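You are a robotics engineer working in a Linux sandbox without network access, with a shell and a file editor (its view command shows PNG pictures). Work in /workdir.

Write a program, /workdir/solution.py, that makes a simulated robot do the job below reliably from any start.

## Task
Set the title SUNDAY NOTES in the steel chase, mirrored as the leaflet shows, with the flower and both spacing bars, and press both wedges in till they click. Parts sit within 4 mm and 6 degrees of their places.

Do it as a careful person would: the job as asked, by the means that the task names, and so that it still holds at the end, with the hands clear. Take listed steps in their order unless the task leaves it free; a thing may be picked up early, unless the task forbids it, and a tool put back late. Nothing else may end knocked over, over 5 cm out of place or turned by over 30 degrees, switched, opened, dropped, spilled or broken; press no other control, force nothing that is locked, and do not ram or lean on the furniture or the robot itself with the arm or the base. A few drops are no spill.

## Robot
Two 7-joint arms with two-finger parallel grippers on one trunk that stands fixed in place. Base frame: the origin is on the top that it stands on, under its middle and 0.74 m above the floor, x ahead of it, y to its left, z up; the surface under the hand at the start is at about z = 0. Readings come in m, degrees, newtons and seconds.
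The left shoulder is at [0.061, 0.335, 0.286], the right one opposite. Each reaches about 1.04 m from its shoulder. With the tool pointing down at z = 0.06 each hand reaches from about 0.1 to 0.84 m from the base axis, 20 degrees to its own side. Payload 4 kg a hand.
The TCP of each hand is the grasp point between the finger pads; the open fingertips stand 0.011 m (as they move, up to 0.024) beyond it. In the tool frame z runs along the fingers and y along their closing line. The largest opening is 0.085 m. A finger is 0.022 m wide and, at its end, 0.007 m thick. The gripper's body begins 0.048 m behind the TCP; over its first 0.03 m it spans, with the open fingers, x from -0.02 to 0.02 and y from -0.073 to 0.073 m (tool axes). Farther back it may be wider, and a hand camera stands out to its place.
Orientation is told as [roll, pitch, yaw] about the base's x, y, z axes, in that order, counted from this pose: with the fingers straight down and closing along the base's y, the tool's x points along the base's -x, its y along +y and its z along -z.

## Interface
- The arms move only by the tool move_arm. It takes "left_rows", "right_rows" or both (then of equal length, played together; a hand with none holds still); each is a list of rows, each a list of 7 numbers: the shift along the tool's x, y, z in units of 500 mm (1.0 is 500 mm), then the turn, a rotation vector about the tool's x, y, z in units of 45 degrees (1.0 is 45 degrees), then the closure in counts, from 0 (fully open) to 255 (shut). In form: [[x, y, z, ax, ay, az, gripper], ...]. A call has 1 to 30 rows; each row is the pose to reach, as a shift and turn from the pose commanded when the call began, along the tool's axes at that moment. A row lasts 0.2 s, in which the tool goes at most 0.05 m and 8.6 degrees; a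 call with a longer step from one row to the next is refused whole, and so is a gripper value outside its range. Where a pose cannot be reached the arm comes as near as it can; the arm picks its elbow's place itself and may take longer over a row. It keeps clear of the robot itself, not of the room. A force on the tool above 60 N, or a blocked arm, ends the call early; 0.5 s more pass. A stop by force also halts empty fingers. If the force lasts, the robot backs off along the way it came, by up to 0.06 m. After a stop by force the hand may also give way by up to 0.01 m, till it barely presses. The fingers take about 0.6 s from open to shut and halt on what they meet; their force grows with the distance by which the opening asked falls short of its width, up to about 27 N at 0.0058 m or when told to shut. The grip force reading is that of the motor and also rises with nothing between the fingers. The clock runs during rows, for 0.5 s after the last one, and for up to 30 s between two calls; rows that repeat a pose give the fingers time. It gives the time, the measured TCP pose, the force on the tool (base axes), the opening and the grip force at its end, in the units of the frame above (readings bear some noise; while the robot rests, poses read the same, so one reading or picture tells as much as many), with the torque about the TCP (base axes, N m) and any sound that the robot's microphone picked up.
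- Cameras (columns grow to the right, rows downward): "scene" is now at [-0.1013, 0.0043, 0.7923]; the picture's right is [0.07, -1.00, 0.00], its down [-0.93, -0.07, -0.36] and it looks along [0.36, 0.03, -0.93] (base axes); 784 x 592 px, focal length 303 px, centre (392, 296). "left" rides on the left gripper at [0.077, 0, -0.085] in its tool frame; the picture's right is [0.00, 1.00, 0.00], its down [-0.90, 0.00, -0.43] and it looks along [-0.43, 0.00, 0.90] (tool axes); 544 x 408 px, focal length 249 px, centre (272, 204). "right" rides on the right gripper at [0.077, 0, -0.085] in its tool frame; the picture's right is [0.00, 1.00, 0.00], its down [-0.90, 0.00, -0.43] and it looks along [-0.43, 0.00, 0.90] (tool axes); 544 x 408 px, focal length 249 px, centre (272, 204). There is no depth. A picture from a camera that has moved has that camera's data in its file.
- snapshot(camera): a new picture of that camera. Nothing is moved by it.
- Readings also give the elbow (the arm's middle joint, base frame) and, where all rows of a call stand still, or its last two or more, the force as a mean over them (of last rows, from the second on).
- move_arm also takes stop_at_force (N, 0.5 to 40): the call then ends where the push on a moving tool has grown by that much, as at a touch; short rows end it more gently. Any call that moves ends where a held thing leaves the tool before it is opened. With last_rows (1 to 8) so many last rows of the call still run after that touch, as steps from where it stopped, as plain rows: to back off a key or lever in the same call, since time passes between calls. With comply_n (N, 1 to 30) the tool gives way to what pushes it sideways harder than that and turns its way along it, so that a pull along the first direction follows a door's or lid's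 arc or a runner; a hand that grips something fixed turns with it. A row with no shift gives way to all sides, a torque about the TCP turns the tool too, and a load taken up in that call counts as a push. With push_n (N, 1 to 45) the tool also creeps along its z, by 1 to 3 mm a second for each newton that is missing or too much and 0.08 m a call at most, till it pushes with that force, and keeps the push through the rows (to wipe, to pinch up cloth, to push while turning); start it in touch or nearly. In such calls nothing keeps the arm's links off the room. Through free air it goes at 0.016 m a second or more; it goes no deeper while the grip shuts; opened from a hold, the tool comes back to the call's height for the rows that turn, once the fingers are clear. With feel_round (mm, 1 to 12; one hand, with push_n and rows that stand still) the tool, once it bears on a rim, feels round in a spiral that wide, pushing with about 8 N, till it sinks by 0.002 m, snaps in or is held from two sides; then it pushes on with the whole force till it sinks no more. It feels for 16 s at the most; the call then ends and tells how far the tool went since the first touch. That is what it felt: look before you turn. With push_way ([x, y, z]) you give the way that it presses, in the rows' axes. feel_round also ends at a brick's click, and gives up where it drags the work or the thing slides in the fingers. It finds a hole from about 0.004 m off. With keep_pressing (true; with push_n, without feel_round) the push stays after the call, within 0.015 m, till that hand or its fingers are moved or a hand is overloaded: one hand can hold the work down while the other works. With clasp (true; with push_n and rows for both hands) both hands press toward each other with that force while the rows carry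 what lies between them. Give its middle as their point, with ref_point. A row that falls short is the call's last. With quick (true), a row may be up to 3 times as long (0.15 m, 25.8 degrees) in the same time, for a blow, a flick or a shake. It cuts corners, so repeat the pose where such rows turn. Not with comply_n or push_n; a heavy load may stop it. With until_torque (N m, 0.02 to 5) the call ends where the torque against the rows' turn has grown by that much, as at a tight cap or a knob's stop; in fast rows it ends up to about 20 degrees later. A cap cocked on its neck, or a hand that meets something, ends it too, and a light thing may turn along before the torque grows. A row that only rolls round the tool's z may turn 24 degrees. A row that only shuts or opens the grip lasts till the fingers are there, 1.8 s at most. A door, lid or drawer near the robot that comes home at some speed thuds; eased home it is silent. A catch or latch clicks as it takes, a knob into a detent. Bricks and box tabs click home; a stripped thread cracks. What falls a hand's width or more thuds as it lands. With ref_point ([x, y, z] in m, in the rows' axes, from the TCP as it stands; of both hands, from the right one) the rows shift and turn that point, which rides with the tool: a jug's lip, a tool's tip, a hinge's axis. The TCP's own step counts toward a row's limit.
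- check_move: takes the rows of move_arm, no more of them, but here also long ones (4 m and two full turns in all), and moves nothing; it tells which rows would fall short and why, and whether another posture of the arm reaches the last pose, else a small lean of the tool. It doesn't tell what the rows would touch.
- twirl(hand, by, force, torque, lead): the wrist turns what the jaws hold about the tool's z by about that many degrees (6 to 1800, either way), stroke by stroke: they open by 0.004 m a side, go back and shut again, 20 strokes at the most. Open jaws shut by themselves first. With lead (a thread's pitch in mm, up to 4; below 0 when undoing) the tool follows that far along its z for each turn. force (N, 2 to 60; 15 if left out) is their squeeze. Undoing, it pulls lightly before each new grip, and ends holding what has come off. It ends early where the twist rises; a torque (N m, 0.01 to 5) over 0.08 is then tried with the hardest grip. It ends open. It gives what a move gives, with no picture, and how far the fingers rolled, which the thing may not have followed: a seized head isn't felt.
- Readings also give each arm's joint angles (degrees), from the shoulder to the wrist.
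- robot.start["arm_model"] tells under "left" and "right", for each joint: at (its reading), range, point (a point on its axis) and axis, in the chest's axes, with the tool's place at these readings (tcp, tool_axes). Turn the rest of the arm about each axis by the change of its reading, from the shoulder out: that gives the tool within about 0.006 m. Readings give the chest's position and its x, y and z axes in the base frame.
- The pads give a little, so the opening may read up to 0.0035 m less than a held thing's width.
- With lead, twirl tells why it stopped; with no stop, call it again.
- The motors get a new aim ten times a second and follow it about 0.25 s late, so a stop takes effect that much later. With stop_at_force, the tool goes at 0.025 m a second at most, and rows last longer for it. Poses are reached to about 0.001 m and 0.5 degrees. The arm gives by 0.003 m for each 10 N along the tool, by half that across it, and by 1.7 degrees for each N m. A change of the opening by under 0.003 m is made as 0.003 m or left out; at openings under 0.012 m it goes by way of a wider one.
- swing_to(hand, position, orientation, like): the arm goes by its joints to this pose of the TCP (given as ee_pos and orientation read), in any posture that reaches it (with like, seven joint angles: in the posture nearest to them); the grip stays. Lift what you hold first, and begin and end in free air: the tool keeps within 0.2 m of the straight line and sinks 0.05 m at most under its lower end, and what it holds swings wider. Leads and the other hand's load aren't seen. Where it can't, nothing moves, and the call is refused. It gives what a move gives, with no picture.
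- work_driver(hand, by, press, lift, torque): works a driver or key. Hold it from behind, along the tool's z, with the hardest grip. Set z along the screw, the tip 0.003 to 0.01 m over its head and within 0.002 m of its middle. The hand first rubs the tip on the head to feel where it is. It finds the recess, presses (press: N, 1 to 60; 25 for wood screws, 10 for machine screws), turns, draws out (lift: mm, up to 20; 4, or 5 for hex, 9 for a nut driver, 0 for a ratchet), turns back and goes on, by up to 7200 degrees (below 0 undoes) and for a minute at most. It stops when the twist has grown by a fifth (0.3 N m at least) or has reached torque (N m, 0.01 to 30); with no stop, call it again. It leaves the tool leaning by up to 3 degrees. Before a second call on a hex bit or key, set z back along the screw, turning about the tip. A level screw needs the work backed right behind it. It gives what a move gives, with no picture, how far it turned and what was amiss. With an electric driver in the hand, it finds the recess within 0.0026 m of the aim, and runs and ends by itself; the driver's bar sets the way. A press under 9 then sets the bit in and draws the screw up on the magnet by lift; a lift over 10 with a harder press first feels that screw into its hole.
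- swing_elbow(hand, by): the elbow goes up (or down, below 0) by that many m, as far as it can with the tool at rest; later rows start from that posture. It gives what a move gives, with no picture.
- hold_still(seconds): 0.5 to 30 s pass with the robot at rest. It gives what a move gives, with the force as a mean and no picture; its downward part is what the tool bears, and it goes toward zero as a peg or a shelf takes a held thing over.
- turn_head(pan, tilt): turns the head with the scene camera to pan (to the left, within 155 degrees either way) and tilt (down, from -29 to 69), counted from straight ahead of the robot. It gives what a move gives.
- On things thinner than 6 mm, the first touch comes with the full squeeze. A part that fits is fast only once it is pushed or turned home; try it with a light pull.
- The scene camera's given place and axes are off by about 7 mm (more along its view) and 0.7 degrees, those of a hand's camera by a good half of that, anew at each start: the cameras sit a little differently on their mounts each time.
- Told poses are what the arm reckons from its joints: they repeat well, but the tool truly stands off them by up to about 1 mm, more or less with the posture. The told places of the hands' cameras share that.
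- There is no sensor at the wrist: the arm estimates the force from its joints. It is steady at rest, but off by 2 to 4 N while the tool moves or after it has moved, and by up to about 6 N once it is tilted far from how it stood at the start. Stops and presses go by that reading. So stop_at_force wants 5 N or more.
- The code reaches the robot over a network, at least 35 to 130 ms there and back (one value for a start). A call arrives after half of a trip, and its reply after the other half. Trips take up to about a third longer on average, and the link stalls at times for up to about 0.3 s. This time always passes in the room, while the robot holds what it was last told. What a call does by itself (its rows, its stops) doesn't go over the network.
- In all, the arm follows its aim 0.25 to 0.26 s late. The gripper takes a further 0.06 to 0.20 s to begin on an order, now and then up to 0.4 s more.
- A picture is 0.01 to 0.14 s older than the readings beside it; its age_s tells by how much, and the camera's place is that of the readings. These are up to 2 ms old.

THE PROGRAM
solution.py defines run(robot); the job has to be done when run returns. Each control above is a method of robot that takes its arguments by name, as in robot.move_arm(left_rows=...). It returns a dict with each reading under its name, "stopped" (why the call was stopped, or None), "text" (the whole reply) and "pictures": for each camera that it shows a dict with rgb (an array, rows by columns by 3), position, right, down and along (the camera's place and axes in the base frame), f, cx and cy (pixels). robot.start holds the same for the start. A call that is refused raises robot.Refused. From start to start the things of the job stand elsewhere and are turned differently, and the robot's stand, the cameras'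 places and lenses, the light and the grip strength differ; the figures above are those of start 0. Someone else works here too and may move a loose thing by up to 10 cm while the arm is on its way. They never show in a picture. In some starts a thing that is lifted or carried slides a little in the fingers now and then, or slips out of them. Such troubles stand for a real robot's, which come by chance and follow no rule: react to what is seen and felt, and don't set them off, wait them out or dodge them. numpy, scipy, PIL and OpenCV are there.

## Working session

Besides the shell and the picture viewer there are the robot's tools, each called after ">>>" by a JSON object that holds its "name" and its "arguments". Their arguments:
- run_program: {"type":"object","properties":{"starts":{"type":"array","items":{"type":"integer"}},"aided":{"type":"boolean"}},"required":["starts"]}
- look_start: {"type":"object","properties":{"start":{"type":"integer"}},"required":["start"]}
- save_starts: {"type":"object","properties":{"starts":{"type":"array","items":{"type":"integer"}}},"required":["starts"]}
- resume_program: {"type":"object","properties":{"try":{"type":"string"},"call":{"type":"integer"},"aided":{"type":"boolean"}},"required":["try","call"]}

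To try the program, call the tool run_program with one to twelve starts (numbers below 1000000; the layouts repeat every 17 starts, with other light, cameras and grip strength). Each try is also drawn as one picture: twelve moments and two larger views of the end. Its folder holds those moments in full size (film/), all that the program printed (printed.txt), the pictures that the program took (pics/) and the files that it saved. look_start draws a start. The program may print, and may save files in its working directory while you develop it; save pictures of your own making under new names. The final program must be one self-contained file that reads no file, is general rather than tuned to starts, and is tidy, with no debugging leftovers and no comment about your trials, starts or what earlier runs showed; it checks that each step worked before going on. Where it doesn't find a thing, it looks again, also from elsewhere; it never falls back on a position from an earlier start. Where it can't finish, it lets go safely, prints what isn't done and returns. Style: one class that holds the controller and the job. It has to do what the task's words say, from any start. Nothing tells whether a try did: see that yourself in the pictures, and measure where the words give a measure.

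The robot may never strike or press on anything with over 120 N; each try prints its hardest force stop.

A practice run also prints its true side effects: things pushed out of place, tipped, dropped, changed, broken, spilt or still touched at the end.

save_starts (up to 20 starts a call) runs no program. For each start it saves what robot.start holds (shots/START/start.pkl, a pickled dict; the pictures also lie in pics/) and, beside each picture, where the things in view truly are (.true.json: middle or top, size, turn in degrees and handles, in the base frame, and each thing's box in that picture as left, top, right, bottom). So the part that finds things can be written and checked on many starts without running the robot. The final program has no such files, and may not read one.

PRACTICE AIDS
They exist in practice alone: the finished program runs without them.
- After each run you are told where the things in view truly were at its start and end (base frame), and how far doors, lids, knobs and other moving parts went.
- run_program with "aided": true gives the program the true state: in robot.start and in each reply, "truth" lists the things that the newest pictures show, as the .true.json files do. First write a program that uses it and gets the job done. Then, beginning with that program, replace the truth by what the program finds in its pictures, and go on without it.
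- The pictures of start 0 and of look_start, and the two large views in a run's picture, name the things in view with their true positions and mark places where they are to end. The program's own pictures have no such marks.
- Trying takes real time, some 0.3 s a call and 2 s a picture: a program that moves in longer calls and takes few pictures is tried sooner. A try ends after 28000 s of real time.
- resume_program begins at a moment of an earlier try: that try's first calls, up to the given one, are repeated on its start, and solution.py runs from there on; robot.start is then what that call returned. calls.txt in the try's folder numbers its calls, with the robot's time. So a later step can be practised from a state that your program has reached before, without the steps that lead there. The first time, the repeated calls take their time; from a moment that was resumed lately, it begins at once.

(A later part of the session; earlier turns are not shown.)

```bash
cd /workdir && ls && wc -l src/* && cat src/a_head.py src/b_geom.py
```

```text
dev
pics
runs
shots
solution.py
src
start0
    64 src/a_head.py
    31 src/a_headglyphs.py
   211 src/b_geom.py
   144 src/c_plan.py
   202 src/d_vision.py
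   336 src/d_vparts.py
   281 src/e_class.py
   184 src/f_see.py
   210 src/g_hands.py
   286 src/h_job.py
     4 src/z_run.py
  1953 total
"""Sets SUNDAY NOTES in the chase, step by step as the leaflet shows, and locks it with both wedges.

Lengths are in metres, angles in degrees, poses are 4 x 4 matrices in the base frame. The chase's own frame lies on
the table under its middle: x points away from the red marks, y towards the leaflet. A part that sits in its place has
the same axes as the chase.
"""
from functools import cache, partial
from itertools import chain, islice, product
from types import SimpleNamespace as Record

import cv2
import numpy as np
from numpy.linalg import inv, norm
from scipy.ndimage import map_coordinates
from scipy.spatial.transform import Rotation

HANDS = ('left', 'right')

# The robot.
UPPER_ARM, FOREARM, WRIST_LENGTH, FINGER_LINK, FULL_OPENING = 0.4208, 0.3143, 0.3095, 0.0572, 0.0853
FINGER_WIDTH = 0.022
LIMIT_MARGIN = (8, 4, 8, 6, 8, 3, 9)
FINGERS_DOWN = np.diag([-1.0, 1.0, -1.0, 1.0])
CAMERA_MOUNT = np.array([[0, -0.90279, -0.43009, 0.077], [1, 0, 0, 0], [0, -0.43009, 0.90279, -0.085], [0, 0, 0, 1]])
# Edges of one half of the open gripper that its camera sees (tool frame).
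GRIPPER_EDGES = 1e-3 * np.array([
    [(10.79, 42.61, 7.94), (10.79, 48.49, 8.05)], [(-6.43, 42.5, 10), (6.73, 42.5, 10.04)],
    [(-10.03, 42.5, -19.43), (-9.97, 42.5, 6.2)], [(7.89, 55.67, -10.02), (7.98, 55.69, -22.21)],
    [(11.29, 8.19, -49.4), (11.35, 14.27, -49.43)], [(10.89, 0.62, -51.12), (10.91, 6.58, -49.53)],
    [(14.13, 26, -53.46), (13.63, 31.92, -46.5)], [(8.08, 61.25, -32.36), (8.07, 65.98, -34.09)],
    [(12.05, 74.48, -39.44), (13.47, 72.44, -45.9)]])

# The chase, and the table that it is screwed to (chase frame).
POCKET, OUTSIDE, RIM, FLOOR = (0.0771, 0.05075), (0.0907, 0.0644), 0.016, 0.004
RED_MARKS = (((-0.0883, 0.0225), (-0.0801, 0.0467)), ((-0.0883, -0.0279), (-0.0801, -0.0037)))
TABLE = ((-0.72, -0.37), (0.73, 0.475))
LEAFLET_WIDTH, LEAFLET_LENGTH, LEAFLET_LEAN = 0.422, 0.308, 27

# Colours: mixes of the logarithms of red, green and blue, each relative to the table's colour.
TONES = {'light': (0.3, 0.5, 0.2), 'dark': (-0.3, -0.5, -0.2), 'red': (1, -1, 0), 'wood': (1, 0, -1),
         'blue': (-1, 0, 1), 'paper': (-1.5, 0.5, 2)}

# The parts; '*' is the flower.
ROWS = ('SUNDAY', 'NOTES*')
NAMES = {'*': 'flower', 'bar': 'spacing bar'}
REVERSIBLE = ('S', 'O', '*', 'bar', 'wedge', 'block')
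WIDTHS = {'S': 19, 'U': 23, 'N': 25, 'D': 22, 'A': 23, 'Y': 23, 'O': 23, 'T': 22, 'E': 20, '*': 26}
HALF_SIZES = {kind: 0.0005 * np.array(size) for kind, size in
              [*((kind, (width, 32, 23)) for kind, width in WIDTHS.items()),
               ('block', (22.5, 32, 23)), ('bar', (153, 18, 14)), ('wedge', (18, 30, 34)), ('chase', (220, 170, 16))]}
RELIEF, CHAMFER = 0.0022, (0.003, 0.003, 0.008)

RESTING_SIDES = {'block': (('y', 90), ('x', 90), ('x', 180)), 'bar': (('x', 0), ('x', 90)),
                 'wedge': (('y', 90), ('x', 90), ('x', 0), ('x', 180))}

# Parts are sought on a chart of the table; they are told apart from so many pixels a metre on.
CHART_CELL, CHART_HEIGHT, LEAST_SCALE, CLOSE_LOOK, ALL_ROUND = 0.002, 0.018, 700, 1050, 10000
LEAST_AREA, FLOWER_AREA = {'block': 2.5e-4, 'wedge': 4e-4, 'bar': 5e-4}, 5.2e-4

BOARD, LOWEST_TIPS, BAR_GRIP = 0.005, 0.0062, 0.007
CARRY_HEIGHT, TIPPING = 0.046, 48
VIAS = ((0, 0, 0), (0, -0.13, 0), (-0.16, -0.04, 0), (0.18, -0.04, 0), (0.11, -0.12, 0), (-0.14, 0.05, 0))
MOST_STEPS, MOST_MISHAPS = 90, 16
PARKED = np.array([0, 5, 0, 62, 0, 110, 0])


# ---------------------------------------------------------------- geometry

def frame(rot=np.eye(3), at=(0.0, 0.0, 0.0)):
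    """Poses as 4 x 4 matrices; both arguments may be stacks."""
    pose = np.zeros(np.broadcast_shapes(np.shape(rot)[:-2], np.shape(at)[:-1]) + (4, 4))
    pose[..., :3, :3], pose[..., :3, 3], pose[..., 3, 3] = rot, at, 1.0
    return pose


def shift(x=0.0, y=0.0, z=0.0):
    return frame(at=(x, y, z))


def nudge(step):
    """The pose given by a shift and a rotation vector."""
    rot = Rotation.from_rotvec(step[..., 3:].reshape(-1, 3)).as_matrix()
    return frame(rot.reshape(step.shape[:-1] + (3, 3)), step[..., :3])


def turn(axis, degrees):
    return nudge(np.multiply.outer(np.radians(degrees), np.eye(6)[3 + 'xyz'.index(axis)]))


def offset(start, end):
    """Shift and rotation vector from one pose to another, in the axes of the first."""
    step = inv(start) @ end
    vector = Rotation.from_matrix(step[..., :3, :3].reshape(-1, 3, 3)).as_rotvec()
    return np.concatenate([step[..., :3, 3], vector.reshape(step.shape[:-2] + (3,))], -1)


def apart(first, second):
    """Distance (m) and angle (degrees) between two poses."""
    step = offset(first, second)
    return norm(step[..., :3], axis=-1), np.degrees(norm(step[..., 3:], axis=-1))


def near(first, second, distance, angle):
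    return bool(np.all(np.less(apart(first, second), (distance, angle))))


def yaw_of(pose):
    return np.degrees(np.arctan2(pose[1, 0], pose[0, 0]))


def mapped(pose, points):
    return np.asarray(points) @ np.swapaxes(pose[..., :3, :3], -1, -2) + pose[..., None, :3, 3]


def unit(vectors):
    return vectors / np.maximum(norm(vectors, axis=-1, keepdims=True), 1e-12)


def grid(*axes):
    return np.stack(np.meshgrid(*axes, indexing='ij'), -1).reshape(-1, len(axes))


def between(start, end, count):
    """`count` even steps from one pose to another (stacks of poses give stacks of steps)."""
    shares = np.arange(1, count + 1)[:, None] / count
    return start[..., None, :, :] @ nudge(offset(start, end)[..., None, :] * shares)


def rod(start, end, radius):
    """A rod as a rounded box: (pose, half sizes, rounding)."""
    start, end = np.asarray(start), np.asarray(end)
    rot = Rotation.align_vectors([end - start], [(0, 0, 1)])[0].as_matrix()
    return frame(rot, (start + end) / 2), (0.0, 0.0, norm(end - start) / 2), radius


def gap(centres, radii, boxes):
    """Least distance between each set of spheres and a list of rounded boxes."""
    least = np.full(centres.shape[:-1], np.inf)
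    for pose, half, rounding in boxes:
        beyond = np.abs((centres - pose[:3, 3]) @ pose[:3, :3]) - half
        distance = norm(np.maximum(beyond, 0), axis=-1) + np.minimum(beyond.max(-1), 0)
        least = np.minimum(least, distance - rounding)
    return (least - radii).min(-1)


# ---------------------------------------------------------------- arm and gripper

def arm_model(start, hand):
    told = start['arm_model'][hand]
    chest = frame(Rotation.from_matrix(np.transpose(start['chest axes'])).as_matrix(), start['chest position'])
    axes = unit(np.array(told['axis'])) @ chest[:3, :3].T
    tool = frame(Rotation.from_matrix(np.transpose(told['tool_axes'])).as_matrix(), told['tcp'])
    limits = np.array(told['range']) + np.outer(LIMIT_MARGIN, (1, -1))
    return Record(at=np.array(told['at']), points=mapped(chest, told['point']), axes=axes, tool=chest @ tool,
                  cross=np.cross(np.eye(3), axes[:, None]), limits=limits, side=1 if hand == 'right' else -1)


def forward(arm, joints):
    """Tool poses and the joints' points and axes for (stacks of) joint angles."""
    angle = np.radians(joints - arm.at)[..., None, None]
    spin = np.eye(3) + np.sin(angle) * arm.cross + (1 - np.cos(angle)) * (arm.cross @ arm.cross)
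    links = frame(spin, arm.points - (spin @ arm.points[..., None])[..., 0])
    for joint in range(1, 7):
        links[..., joint, :, :] = links[..., joint - 1, :, :] @ links[..., joint, :, :]
    points = (links[..., :3, :3] @ arm.points[..., None])[..., 0] + links[..., :3, 3]
    return links[..., 6, :, :] @ arm.tool, points, (links[..., :3, :3] @ arm.axes[..., None])[..., 0]


def track(arm, joints, paths):
    """Joint angles along tool paths, moving the joints least as the robot does, and which paths succeed."""
    joints = np.broadcast_to(joints, (len(paths), 7))
    low, high = np.minimum(arm.limits[:, 0], joints - 1), np.maximum(arm.limits[:, 1], joints + 1)
    course, fine = [], np.ones(len(paths), bool)
    for goal in np.swapaxes(paths, 0, 1):
        for _ in range(3):
            tool, points, axes = forward(arm, joints)
            swing = np.cross(tool[:, :3, :3], goal[:, :3, :3], axis=1).sum(2) / 2
            error = np.concatenate([goal[:, :3, 3] - tool[:, :3, 3], swing], 1)
            jacobian = np.concatenate([np.cross(axes, tool[:, None, :3, 3] - points), axes], 2)
            damped = np.swapaxes(jacobian, 1, 2) @ jacobian + 1e-5 * np.eye(6)
            step = np.degrees(jacobian @ np.linalg.solve(damped, error[..., None]))[..., 0]
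            joints = joints + step / np.maximum(1, np.abs(step).max(1, keepdims=True) / 20)
        fine &= (norm(error, axis=1) < 0.003) & ((joints > low) & (joints < high)).all(1)
        course.append(joints)
    return np.stack(course, 1), fine


def zyz(rot):
    """Both sets of z-y-z Euler angles (degrees) of a stack of rotations, along a new last but one axis."""
    angles = np.degrees(np.stack([np.arctan2(rot[..., 1, 2], rot[..., 0, 2]),
                                  np.arccos(np.clip(rot[..., 2, 2], -1, 1)),
                                  np.arctan2(rot[..., 2, 1], -rot[..., 2, 0])], -1))
    return np.stack([angles, (angles * (1, -1, 1) + (360, 180, 360)) % 360 - 180], -2)


def postures(arm, goal):
    """Approximate joint angles for a tool pose, for several places of the elbow."""
    shoulder = arm.points[1]
    span = goal[:3, 3] - WRIST_LENGTH * goal[:3, 2] - shoulder
    length = norm(span)
    if not abs(UPPER_ARM - FOREARM) < length < UPPER_ARM + FOREARM:
        return np.zeros((0, 7))
    along = span / length
    sideways = unit(np.cross(along, (0, 0, 1)))
    ahead = (UPPER_ARM ** 2 - FOREARM ** 2 + length ** 2) / (2 * length)
    swivel = np.radians(np.arange(-60, 61, 15))[:, None]
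    outward = np.cos(swivel) * np.cross(sideways, along) + np.sin(swivel) * sideways
    elbow = ahead * along + np.sqrt(UPPER_ARM ** 2 - ahead ** 2) * outward
    upper, lower = unit(elbow), unit(span - elbow)
    hinge = unit(np.cross(upper, lower))
    first = zyz(np.stack([np.cross(hinge, upper), hinge, upper], -1))
    last = zyz(np.stack([np.cross(hinge, lower), hinge, lower], -2) @ goal[:3, :3] * (-1, -1, 1))
    bend = np.degrees(np.arccos(upper[0] @ lower[0]))
    joints = np.array([[*a, bend, *b] for i in range(len(swivel)) for a in first[i] for b in last[i]])
    joints[:, ::2] *= arm.side * np.array([1, -1, -1, -1])
    inside = ((joints > arm.limits[:, 0] + 2) & (joints < arm.limits[:, 1] - 2)).all(1)
    return joints[inside & (np.abs(joints[:, 2]) < 120)]


def arm_spheres(arm, joints):
    """Centres and radii of spheres that cover the outer upper arm and the forearm."""
    points = forward(arm, joints)[1][..., (1, 3, 5), :]
    weights = [(1 - t, t, 0) for t in (0.5, 0.67, 0.83)] + [(0, 1 - t, t) for t in np.linspace(0, 1, 6)]
    return np.array(weights) @ points, np.array([0.052] * 3 + [0.062] + [0.052] * 5)


def tip_reach(opening):
    """How far the fingertips stand beyond the TCP; they travel on an arc."""
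    return 0.0241 - FINGER_LINK + np.sqrt(FINGER_LINK ** 2 - ((opening - 0.012) / 2) ** 2)


def shape_of(opening, load=None):
    """Spheres (tool frame) that cover fingers, gripper, camera and wrist, and points on what the hand holds."""
    opening = load.width if load else max(opening, 0.012)
    tip, pad = tip_reach(opening), opening / 2
    half = [(x, pad + y, tip, 0) for x in (-0.011, 0, 0.011) for y in (0, 0.007)]
    half += [(x, pad + 0.0065, tip - z, 0.0065) for x in (-0.0055, 0.0055) for z in (0.012, 0.024, 0.036)]
    half += [(0, pad + 0.018, tip - 0.052, 0.017), (0, 0.053, -0.058, 0.021), (0, 0.02, -0.066, 0.022),
             (-0.038, 0.014, -0.09, 0.018), (-0.038, 0.014, -0.115, 0.018), (0.058, 0.025, -0.155, 0.026),
             (0.08, 0.008, -0.097, 0.024)]
    spheres = half + [(x, -y, z, r) for x, y, z, r in half] + [(0.045, 0, -0.105, 0.022)]
    spheres += [(0, 0, -z, 0.043) for z in (0.1, 0.14, 0.18, 0.22)] + [(0, 0, -0.265, 0.05)]
    spheres += [(*point, 0) for point in corners_of(load.kind, load.pose)] if load else []
    return Record(centres=np.array(spheres)[:, :3], radii=np.array(spheres)[:, 3], loaded=bool(load))


def raised(tools, shape, height=CARRY_HEIGHT):
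    """Tool poses, lifted if need be till hand and load are above a height."""
    lowest = (mapped(tools, shape.centres)[..., 2] - shape.radii).min(-1)
    return frame(at=np.multiply.outer(np.maximum(0, height - lowest), (0, 0, 1))) @ tools


def gripper_boxes(tool, opening):
    """What of the gripper may hide things from its camera."""
    tip, pad = tip_reach(max(opening, 0.012)), opening / 2
    boxes = [((0, 0, -0.065), (0.02, 0.075, 0.018))]
    for side in (-1, 1):
        boxes += [((0, side * (pad + 0.0075), tip - 0.019), (0.012, 0.0075, 0.02)),
                  ((0, side * (pad / 2 + 0.034), (tip - 0.085) / 2), (0.02, 0.036 - pad / 3, (tip + 0.013) / 2))]
    return [(tool @ shift(*middle), half, 0) for middle, half in boxes]


def other(hand):
    return HANDS[hand == 'left']


def effort(first, second):
    """How long the way between postures is, with 1 for a quarter turn of the shoulder."""
    return norm((first - second) * (1, 1, 1, 1, 1, 1, 0.5), axis=-1) / 90


def strain(arm, joints):
    """How awkward postures are: near the joints' ends, or with the arm twisted."""
    room = np.minimum(joints - arm.limits[:, 0], arm.limits[:, 1] - joints).min(-1)
    return np.maximum(0, 1 - room / 20) + (joints[..., 2] / 90) ** 2 + (joints[..., 4] / 120) ** 2
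```

```bash
cd /workdir && cat src/c_plan.py src/e_class.py
```

```text
# ---------------------------------------------------------------- places and grasps

def slots():
    """Kind and pose (chase frame) of every part, in the leaflet's order."""
    places, wedges = [], []
    for letters, y in zip(ROWS, (POCKET[1] - 0.016, POCKET[1] - 0.066)):
        x = POCKET[0]
        for kind in letters:
            places.append((kind, shift(x - HALF_SIZES[kind][0], y, FLOOR + HALF_SIZES[kind][2])))
            x -= 2 * HALF_SIZES[kind][0]
        places.append(('bar', shift(0, y - 0.025, FLOOR + HALF_SIZES['bar'][2])))
        wedges.append(('wedge', shift((x - POCKET[0]) / 2, y, FLOOR + HALF_SIZES['wedge'][2])))
    return places + wedges


SLOTS = slots()
HOVER = shift(z=-0.045)
STANDOFFS = [shift(x, y, -0.085) for x, y in ((-0.015, 0.04), (-0.015, -0.04), (0.02, 0.04), (0.02, -0.04), (0, 0))]
QUARTER_TURNS = frame(np.round(Rotation.create_group('O').as_matrix()))


def corners_of(kind, pose):
    return mapped(pose, grid(np.linspace(-1, 1, 7), (-1, 1), (-1, 1)) * HALF_SIZES[kind])


def grounded(kind, pose, table=0.0):
    """The pose, lifted if it would put a corner of the part into the table."""
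    return shift(z=max(0, table - corners_of(kind, pose)[:, 2].min())) @ pose


def distance_to(part, new):
    """How far the middle of a new part lies outside a known one."""
    return gap(new.pose[None, :3, 3], 0, [(part.pose, HALF_SIZES[part.kind], 0)])


def loose(kind, pose):
    """A part that is thought to lie at a pose, but has not been seen well there."""
    return Record(kind=kind, pose=pose, sure=False, quality=0, looks=0, fails=0)


def boxes_of(parts):
    return [(part.pose, HALF_SIZES[part.kind], 0) for part in parts]


def twins(kind, pose):
    """The poses in which a part looks the same."""
    return [pose, pose @ turn('z', 180)] if kind in REVERSIBLE else [pose]


def face_up(part):
    return part.pose[2, 2] > 0.7


def grasps_on(kind, box, leans, low, limit=0.011, cost=0.0):
    """Grasps that close along the y axis of a frame in a part, with the fingers leaning to point along its x axis.

    The fingers' lowest corner is `low` above the part's bottom, and their tips no farther than `limit` along x.
    """
    half = np.abs(box[:3, :3].T) @ HALF_SIZES[kind]
    for lean in leans:
        dip = FINGER_WIDTH / 2 * np.sin(np.radians(lean))
        tips = box @ shift(min(dip, limit), 0, low - half[2] + abs(dip)) @ turn('y', -lean)
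        for spin in (0, 180):
            pose = tips @ turn('z', spin) @ FINGERS_DOWN @ shift(z=-tip_reach(2 * half[1]))
            yield Record(pose=pose, width=2 * half[1], box=box, cost=cost + abs(lean) / 40)


def setting_grasps(kind, slot):
    """Grasps with which the fingers stay clear of the rim and of the neighbours when a part goes into its slot."""
    grasps = []
    for lean in (0, 10, -10, 20, -20):
        if kind == 'bar':
            grasps += grasps_on(kind, np.eye(4), [lean], BAR_GRIP, 0.00022 * min(lean, 5) - 0.0735, abs(lean) / 40)
        else:
            low = 0.019 if kind == 'wedge' else 0.013 if slot[1, 3] > 0 else 0.0148
            grasps += grasps_on(kind, np.eye(4), [lean], low, HALF_SIZES[kind][0] - FINGER_WIDTH / 2 - 0.001)
    return grasps


def moving_grasps(kind, pose):
    """Grasps for taking a part from where it lies to somewhere better, askew ones included."""
    grasps = []
    for box in QUARTER_TURNS[np.argsort(-(pose @ QUARTER_TURNS)[:, 2, 2])[:4]]:
        half = np.abs(box[:3, :3].T) @ HALF_SIZES[kind]
        if half[1] < 0.03:
            deep = max(LOWEST_TIPS, 2 * half[2] - 0.016)
            grasps += grasps_on(kind, box, (0, 15, 30, 45, 60), deep)
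            grasps += grasps_on(kind, box, (0, 15), 2 * half[2] - 0.007, cost=0.6)
            if kind == 'bar':
                grasps += grasps_on(kind, box, (0, 20, -20), 2 * half[2] - 0.007, -0.07, 1.5)
            for skew in (12, -12, 24, -24):
                for grasp in grasps_on(kind, box, (45, 60), deep, cost=1 + abs(skew) / 12):
                    grasp.pose = box @ turn('z', skew) @ inv(box) @ grasp.pose
                    grasps.append(grasp)
    return grasps


def rolling_grasps(kind, pose):
    """Grasps with which a part can be rolled by a quarter turn, towards standing face up."""
    grasps = []
    for box in QUARTER_TURNS[np.argsort(-(pose @ QUARTER_TURNS)[:, 2, 2])[:4]]:
        half = np.abs(box[:3, :3].T) @ HALF_SIZES[kind]
        if half[1] < 0.03 and (box[2, 0] < -0.5 or (box[2, 2] < -0.5 and abs(box[1, 1]) > 0.5)):
            for lean in (35, 55):
                limit = half[0] - LOWEST_TIPS - FINGER_WIDTH / 2 * np.cos(np.radians(lean))
                grasps += grasps_on(kind, box, [lean], LOWEST_TIPS, limit)
    return grasps


def tipping_grasps(pose):
    """Grasps on a bar that lies on its side, each with the tool's pose that leans it over one of its lower edges."""
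    for box in QUARTER_TURNS[np.argsort(-(pose @ QUARTER_TURNS)[:, 2, 2])[:4]]:
        for grasp in grasps_on('bar', box, [0], 0.0125) if abs(box[0, 0]) > 0.5 else ():
            edge = box @ shift(0, *HALF_SIZES['bar'][:0:-1] * (1, -1))
            grasp.tipped = edge @ turn('x', -TIPPING) @ inv(edge) @ grasp.pose
            yield grasp


def squared(part_in_tool):
    """How a part lies in the hand once the fingers have centred it and turned it parallel to themselves."""
    across = part_in_tool[:3, np.abs(part_in_tool[1, :3]).argmax()]
    rot = Rotation.align_vectors([(0, np.sign(across[1]), 0)], [across])[0].as_matrix()
    return frame(rot @ part_in_tool[:3, :3], part_in_tool[:3, 3] * (1, 0, 1))


def slanted(x, y, left, right):
    """A bar's pose in its slot's frame, from its shift and the heights of its ends in millimetres."""
    slope = np.degrees(np.arcsin((left - right) / (2000 * HALF_SIZES['bar'][0])))
    return shift(*0.001 * np.array([x, y, (left + right) / 2])) @ turn('y', slope)


def way_in(kind):
    """A part's way into its slot (slot frame).

    A block goes down at some distance, against the far side, and then up to its neighbour without pressing on it,
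    since a row with an open side buckles.
    """
    if kind == 'bar':
        return np.array([slanted(-4, -8, 36, 36), slanted(0.8, 0, 6.5, 0)])
    if kind == 'wedge':
        return frame(at=0.001 * np.array([(-0.2, 0, 30), (-0.2, 0, 24), (-0.2, 0, 1)]))
    return frame(at=0.001 * np.array([(-5, -4, 33), (-5, -4, 20), (-5, -4, 1), (-5, 1.2, 1), (-0.5, 0.3, 0.8)]))


class Typesetter:
    """The controller of both arms, and the job."""

    def __init__(self, robot):
        self.robot, self.state = robot, robot.start
        self.arms = {hand: arm_model(robot.start, hand) for hand in HANDS}
        self.aim = {hand: self.tool(hand) for hand in HANDS}
        self.opening = {hand: self.state[hand + '_grip_width'] for hand in HANDS}
        self.load = dict.fromkeys(HANDS)
        self.busy, self.resting = set(HANDS), {hand: self.joints(hand) for hand in HANDS}
        self.lenses, self.mounts, self.colours, self.camera_offsets = {}, {}, {}, {hand: [] for hand in HANDS}
        self.chase = self.scene_chase = self.leaflet = self.overview = None
        self.chases, self.parts, self.tried, self.astray = {}, [], [], []
        self.seated = self.detours = self.mishaps = 0
        self.in_doubt = self.clicked = False

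    # ------------------------------------------------------------ controls

    def call(self, name, **arguments):
        reply = getattr(self.robot, name)(**arguments)
        self.state = {**self.state, **reply}
        self.clicked |= any(sound in str(reply.get('heard')) for sound in ('snap', 'click'))
        return self.state['stopped']

    def tool(self, hand):
        rot = Rotation.from_euler('xyz', self.state[hand + '_orientation'], degrees=True).as_matrix()
        return frame(rot, self.state[hand + '_ee_pos']) @ FINGERS_DOWN

    def joints(self, hand):
        return np.array(self.state[hand + '_joint angles'])

    def rows(self, hand, poses):
        steps = offset(self.aim[hand], np.array(poses))
        for before, spin in zip(steps[:, 3:], steps[1:, 3:]):
            spin[:] = min(spin, spin - 2 * np.pi * unit(spin), key=lambda vector: norm(vector - before))
        steps /= [0.5] * 3 + [np.pi / 4] * 3
        closure = int(round(255 * np.clip(1 - self.opening[hand] / FULL_OPENING, 0, 1)))
        return {hand + '_rows': [[*map(float, step), closure] for step in steps]}

    def move(self, hand, corners, step=0.04, **options):
        """Moves the tool straight from pose to pose. Returns why it did not get there, or None."""
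        poses = [self.aim[hand]]
        for corner in corners:
            distance, angle = apart(poses[-1], corner)
            poses.extend(between(poses[-1], corner, int(np.ceil(max(distance / step, angle / 7.5, 1e-3)))))
        for first in range(1, len(poses), 20):
            batch = poses[first:first + 20]
            stopped = self.call('move_arm', **self.rows(hand, batch), **options)
            reached, pressing = near(batch[-1], self.tool(hand), 0.005, 3), norm(self.state[hand + '_force']) > 8
            if stopped or not (reached or pressing):
                self.aim[hand] = self.tool(hand)
            else:
                self.aim[hand] = batch[-1] if pressing or options else between(batch[-1], self.tool(hand), 5)[0]
            if stopped or not reached:
                return stopped or 'the arm fell short'
        return None

    def go(self, hand, corners, **options):
        stopped = self.move(hand, corners, **options)
        if stopped:
            raise RuntimeError(stopped)

    def set_opening(self, hand, opening):
        if abs(opening - self.opening[hand]) > 0.001:
            self.opening[hand] = opening
            self.call('move_arm', **self.rows(hand, [self.aim[hand]] * 2))

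    def swing(self, hand, stops):
        """Goes by the joints through some postures, in short pieces so that the way is known."""
        for stop in stops:
            start = self.joints(hand)
            pieces = int(np.abs(stop - start)[:6].max() // 50) + 1
            for joints in np.linspace(start, stop, pieces + 1)[1:]:
                pose = forward(self.arms[hand], joints)[0]
                angles = Rotation.from_matrix((pose @ FINGERS_DOWN)[:3, :3]).as_euler('xyz', degrees=True)
                stopped = self.call('swing_to', hand=hand, position=pose[:3, 3].tolist(),
                                    orientation=angles.tolist(), like=joints.tolist())
                self.aim[hand] = self.tool(hand)
                if stopped or np.abs(self.joints(hand) - joints).max() > 20:
                    raise RuntimeError(stopped or 'the arm took another posture')

    # ------------------------------------------------------------ free space

    def arm_boxes(self, hand, margin=0.0):
        """An arm as it stands while it is not at work."""
        tool, points, _ = forward(self.arms[hand], self.resting[hand])
        return [rod(points[1], points[3], 0.055 + margin), rod(points[3], points[5], 0.05 + margin),
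                rod(points[5], mapped(tool, [(0, 0, -0.16)])[0], 0.045 + margin),
                (tool @ shift(0.02, 0, -0.075), (0.075, 0.075, 0.095), margin)]

    def trunk_boxes(self, margin=0.0):
        columns = [rod(arm.points[1] * (1, 1, 0), arm.points[1], 0.05 + margin) for arm in self.arms.values()]
        return [*columns, (shift(z=0.02), (0.02, 0.02, 0.005), 0.028), (shift(z=0.09), (0.07, 0.02, 0.01), 0.012),
                rod((0, 0, 0.05), (-0.15, 0, 0.75), 0.02), (shift(-0.13, 0, 0.8), (0.03, 0.03, 0.03), 0.05)]

    def room_boxes(self):
        """The walls behind and left of the table, and the leaflet with its stand."""
        boxes = [(self.chase @ shift(y=TABLE[1][1] + 0.5), (3, 0.5, 3), 0.02),
                 (self.chase @ shift(x=TABLE[0][0] - 0.55), (0.5, 3, 3), 0.02)]
        if self.leaflet is not None:
            sheet = self.leaflet @ turn('x', 90 - LEAFLET_LEAN) @ shift(0, LEAFLET_LENGTH / 2, -0.002)
            boxes += [(sheet, (LEAFLET_WIDTH / 2, LEAFLET_LENGTH / 2, 0.002), 0.008),
                      (self.leaflet @ shift(0, 0.15, 0.11), (LEAFLET_WIDTH / 2, 0.04, 0.11), 0.008)]
        return boxes

    def tall_boxes(self, hand):
        return [*self.trunk_boxes(0.011), *self.room_boxes(), *self.arm_boxes(other(hand), 0.02)]

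    def part_boxes(self, skip=None):
        return boxes_of(part for part in [*self.parts, *self.seated_parts()] if part is not skip)

    def rim_boxes(self):
        middle, half = np.add(OUTSIDE, POCKET) / 2, np.subtract(OUTSIDE, POCKET) / 2
        boxes = [(shift(side * middle[0], 0, RIM / 2), (half[0], OUTSIDE[1], RIM / 2)) for side in (-1, 1)]
        boxes += [(shift(0, side * middle[1], RIM / 2), (OUTSIDE[0], half[1], RIM / 2)) for side in (-1, 1)]
        boxes += [(shift(side * (OUTSIDE[0] + 0.01), 0, 0.004), (0.01, 0.01, 0.004)) for side in (-1, 1)]
        return [(self.chase @ pose, half, 0) for pose, half in boxes]

    def shape(self, hand):
        """The hand as it is now, with what it holds."""
        return shape_of(self.opening[hand], self.load[hand])

    def hand_gap(self, hand, tools, shape, skip=None):
        centres = mapped(tools, shape.centres)
        boxes = [*self.tall_boxes(hand), *self.rim_boxes(), *self.part_boxes(skip)]
        return np.minimum(gap(centres, shape.radii, boxes), (centres[..., 2] - shape.radii).min(-1) - BOARD)

    def way_gap(self, hand, tools, shape, skip=None):
        """The least room for a hand along a way; a load also has to stay over the table."""
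        room = self.hand_gap(hand, tools, shape, skip).min()
        if shape.loaded:
            places = (inv(self.chase) @ tools)[..., :2, 3]
            room = min(room, (places - TABLE[0]).min(), (TABLE[1] - places).min())
        return room

    def arm_gap(self, hand, joints):
        return gap(*arm_spheres(self.arms[hand], joints), self.tall_boxes(hand))

    def free_postures(self, hand, pose):
        joints = postures(self.arms[hand], pose)
        return joints[self.arm_gap(hand, joints) > 0.005] if len(joints) else joints

    # ------------------------------------------------------------ ways through the air

    def sweeps(self, hand, start, goal, shape):
        """Tool paths from pose to pose, as corners, the best first. A load stays low, and beside the work if it can."""
        first, last = raised(start, shape), raised(goal, shape)
        quaternion = Rotation.from_matrix(last[:3, :3] @ first[:3, :3].T).as_quat(canonical=True)
        short = np.degrees(2 * np.arctan2(quaternion[2], quaternion[3]))
        middle, shoulder = (first[:3, 3] + last[:3, 3]) / 2, self.arms[hand].points[1]
        vias = [middle, shoulder + 0.45 * unit((middle - shoulder) * (1, 1, 0) + (0.05, 0, 0)), *mapped(self.chase, VIAS)]
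        work = [(pose, half + (0, 0, 1), 0) for pose, half, _ in boxes_of(self.seated_parts())]
        paths, costs = [], []
        for yaw, via, rise, steady in product((short, short - np.copysign(360, short)), vias, (0, 0.04, 0.15), (1, 0)):
            shares = np.linspace(0, 1, 7) if steady else np.clip(np.linspace(-0.25, 1.25, 7), 0, 1)
            turns = turn('z', yaw * shares) @ first @ nudge(np.outer(shares, offset(first, turn('z', -yaw) @ last)))
            ends, via = (first[:3, 3], last[:3, 3]), np.array([*via[:2], middle[2]])
            places = [*np.linspace(ends[0], via, 3, endpoint=False), *np.linspace(via, ends[1], 4)] if steady \
                else [ends[0], *[via] * 5, ends[1]]
            corners = raised(frame(turns[:, :3, :3], places), shape, CARRY_HEIGHT + rise)
            paths.append([start, *corners, goal])
            lengths, legs = norm(np.subtract(ends, via), axis=1), np.linspace(ends, [via] * 2, 20)[..., None, :]
            risk = shape.loaded and 6 * rise + 0.08 * (gap(via[None], 0, [(self.chase, (*OUTSIDE, 1), 0)]) < 0.02) \
                + 4 * (gap(legs, 0, work) < 0.012).mean(0) @ lengths
            costs.append(lengths.sum() + abs(yaw) / 900 + 0.05 * (not steady) + 2 * rise + risk)
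        return np.array(paths)[np.argsort(costs)]

    def routes(self, hand, joints, corners, shape, skip=None):
        """Clear tool paths from the first of some poses to the second, from where the arm can go on through the rest.

        Yields the corners of each whole path, and the posture at its end.
        """
        paths = self.sweeps(hand, *corners[:2], shape)
        paths = np.concatenate([paths, np.tile(np.reshape(corners[2:], (-1, 4, 4)), (len(paths), 1, 1, 1))], 1)
        for batch in (paths[:6], paths[6:]):
            tools = between(batch[:, :-1], batch[:, 1:], 4).reshape(len(batch), -1, 4, 4)
            courses, fine = track(self.arms[hand], joints, tools)
            for index in np.flatnonzero(fine):
                if self.arm_gap(hand, courses[index, 4:]).min() > 0 \
                        and self.way_gap(hand, tools[index, 4:28], shape, skip) > 0.002 \
                        and self.way_gap(hand, tools[index, 28:32], shape, skip) > 0:
                    yield batch[index], courses[index, -1]

    def possible(self, hand, corners):
        """Whether the robot itself finds that it can go through some poses, the first being where it is."""
        poses = between(corners[:-1], corners[1:], min(3, 30 // (len(corners) - 1))).reshape(-1, 4, 4)
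        return hand + ' hand would fall short' not in self.robot.check_move(**self.rows(hand, poses))

    def sweep_to(self, hand, goal, onward=(), suits=None):
        """Goes to a pose along a tool path. Tells if it could."""
        routes = self.routes(hand, self.joints(hand), [self.aim[hand], goal, *onward], self.shape(hand))
        for corners, joints in islice(routes, 4):
            if (suits is None or suits(joints)) and self.possible(hand, corners):
                self.go(hand, corners[1:9], step=0.03 if self.load[hand] else 0.04)
                return True
        return False

    def joint_way(self, hand, start, ends):
        """Postures that lead clear of everything from one posture to one of some others, or None."""
        arm, shape, chance = self.arms[hand], self.shape(hand), np.random.default_rng(self.mishaps)
        arm_room = min(0, self.arm_gap(hand, start) - 0.003)
        hand_room = min(0.004, self.way_gap(hand, forward(arm, start)[0], shape) - 0.002)

        def clear(first, second):
            joints = np.linspace(first, second, int(np.abs(first - second).max() // 3) + 3)[1:]
            return self.arm_gap(hand, joints).min() > arm_room \
                and self.way_gap(hand, forward(arm, joints)[0], shape) > hand_room

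        for end in ends:
            if clear(start, end):
                return [end]
        trees = [[start]], [[end] for end in ends]
        for attempt in range(200 if len(ends) else 0):
            shares = chance.dirichlet((1, 1, 1), 7).T
            via = (shares * (start, ends[attempt % len(ends)], PARKED)).sum(0) + chance.normal(0, 5 + attempt / 8, 7)
            via = np.clip(via, *arm.limits.T)
            if not clear(via, via):
                continue
            links = [next((way for way in sorted(tree, key=lambda way: effort(way[-1], via))[:3]
                           if clear(way[-1], via)), None) for tree in trees]
            if all(links):
                return [*links[0][1:], via, *links[1][::-1]]
            for tree, link in zip(trees, links):
                if link:
                    tree.append([*link, via])
        return None

    def swing_to_any(self, hand, ends):
        """Lifts the hand and goes by the joints to one of some postures. Tells if it could."""
        for height in (0.14, CARRY_HEIGHT + 0.02, CARRY_HEIGHT):
            lift = between(self.aim[hand], raised(self.aim[hand], self.shape(hand), height), 4)
            course, fine = track(self.arms[hand], self.joints(hand), lift[None])
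            if fine[0] and self.way_gap(hand, lift[1:], self.shape(hand)) > 0.004:
                break
        stops = self.joint_way(hand, course[0, -1], ends)
        if stops:
            if apart(self.aim[hand], lift[-1])[0] > 0.002:
                self.move(hand, lift[-1:])
            self.swing(hand, stops)
        return bool(stops)

    def swing_over(self, hand, goal, onward=(), suits=None):
        """Goes by the joints to above a pose, and then down to it. Tells if it could."""
        arm = self.arms[hand]
        for height in (0.12, CARRY_HEIGHT):
            top = raised(goal, self.shape(hand), height)
            seeds = self.free_postures(hand, top)
            if not len(seeds) or self.way_gap(hand, between(goal, top, 4), self.shape(hand)) < 0:
                continue
            corners = np.array([top, top, goal, *onward])
            tools = between(corners[:-1], corners[1:], 4).reshape(-1, 4, 4)
            courses, fine = track(arm, seeds, np.tile(tools, (len(seeds), 1, 1, 1)))
            courses = courses[fine & (self.arm_gap(hand, courses).min(1) > 0)]
            order = np.argsort(effort(self.joints(hand), courses[:, 3]) + strain(arm, courses[:, 3]))
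            ends = (course[3] for course in courses[order[:8]] if suits is None or suits(course[-1]))
            if self.swing_to_any(hand, list(islice(ends, 3))):
                if not self.possible(hand, corners[1:]):
                    return False
                self.go(hand, [goal])
                return True
        return False

    def travel(self, hand, goal, onward=(), suits=None):
        """Brings the tool to a pose from which it can go on through some more, into a posture that suits."""
        self.park(other(hand))
        self.busy.add(hand)
        return self.sweep_to(hand, goal, onward, suits) or self.swing_over(hand, goal, onward, suits)

    def park(self, hand):
        """Folds an arm up high over its own shoulder."""
        if hand in self.busy:
            roll = np.clip(self.joints(hand)[6], -120, 120)
            ends = [PARKED + (inward, 0, 0, 0, 0, 0, roll) for inward in (-15, 0, 15, 30)]
            yaw = yaw_of(self.aim[hand] @ FINGERS_DOWN)
            middle = shift(0.4, self.arms[hand].points[1, 1] / 2, 0.2) @ turn('z', yaw) @ FINGERS_DOWN
            if not (self.swing_to_any(hand, ends) or self.sweep_to(hand, middle) and self.swing_to_any(hand, ends)):
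                raise RuntimeError(f'the {hand} arm has no clear way up')
            self.busy.discard(hand)
            self.resting[hand] = self.joints(hand)
```

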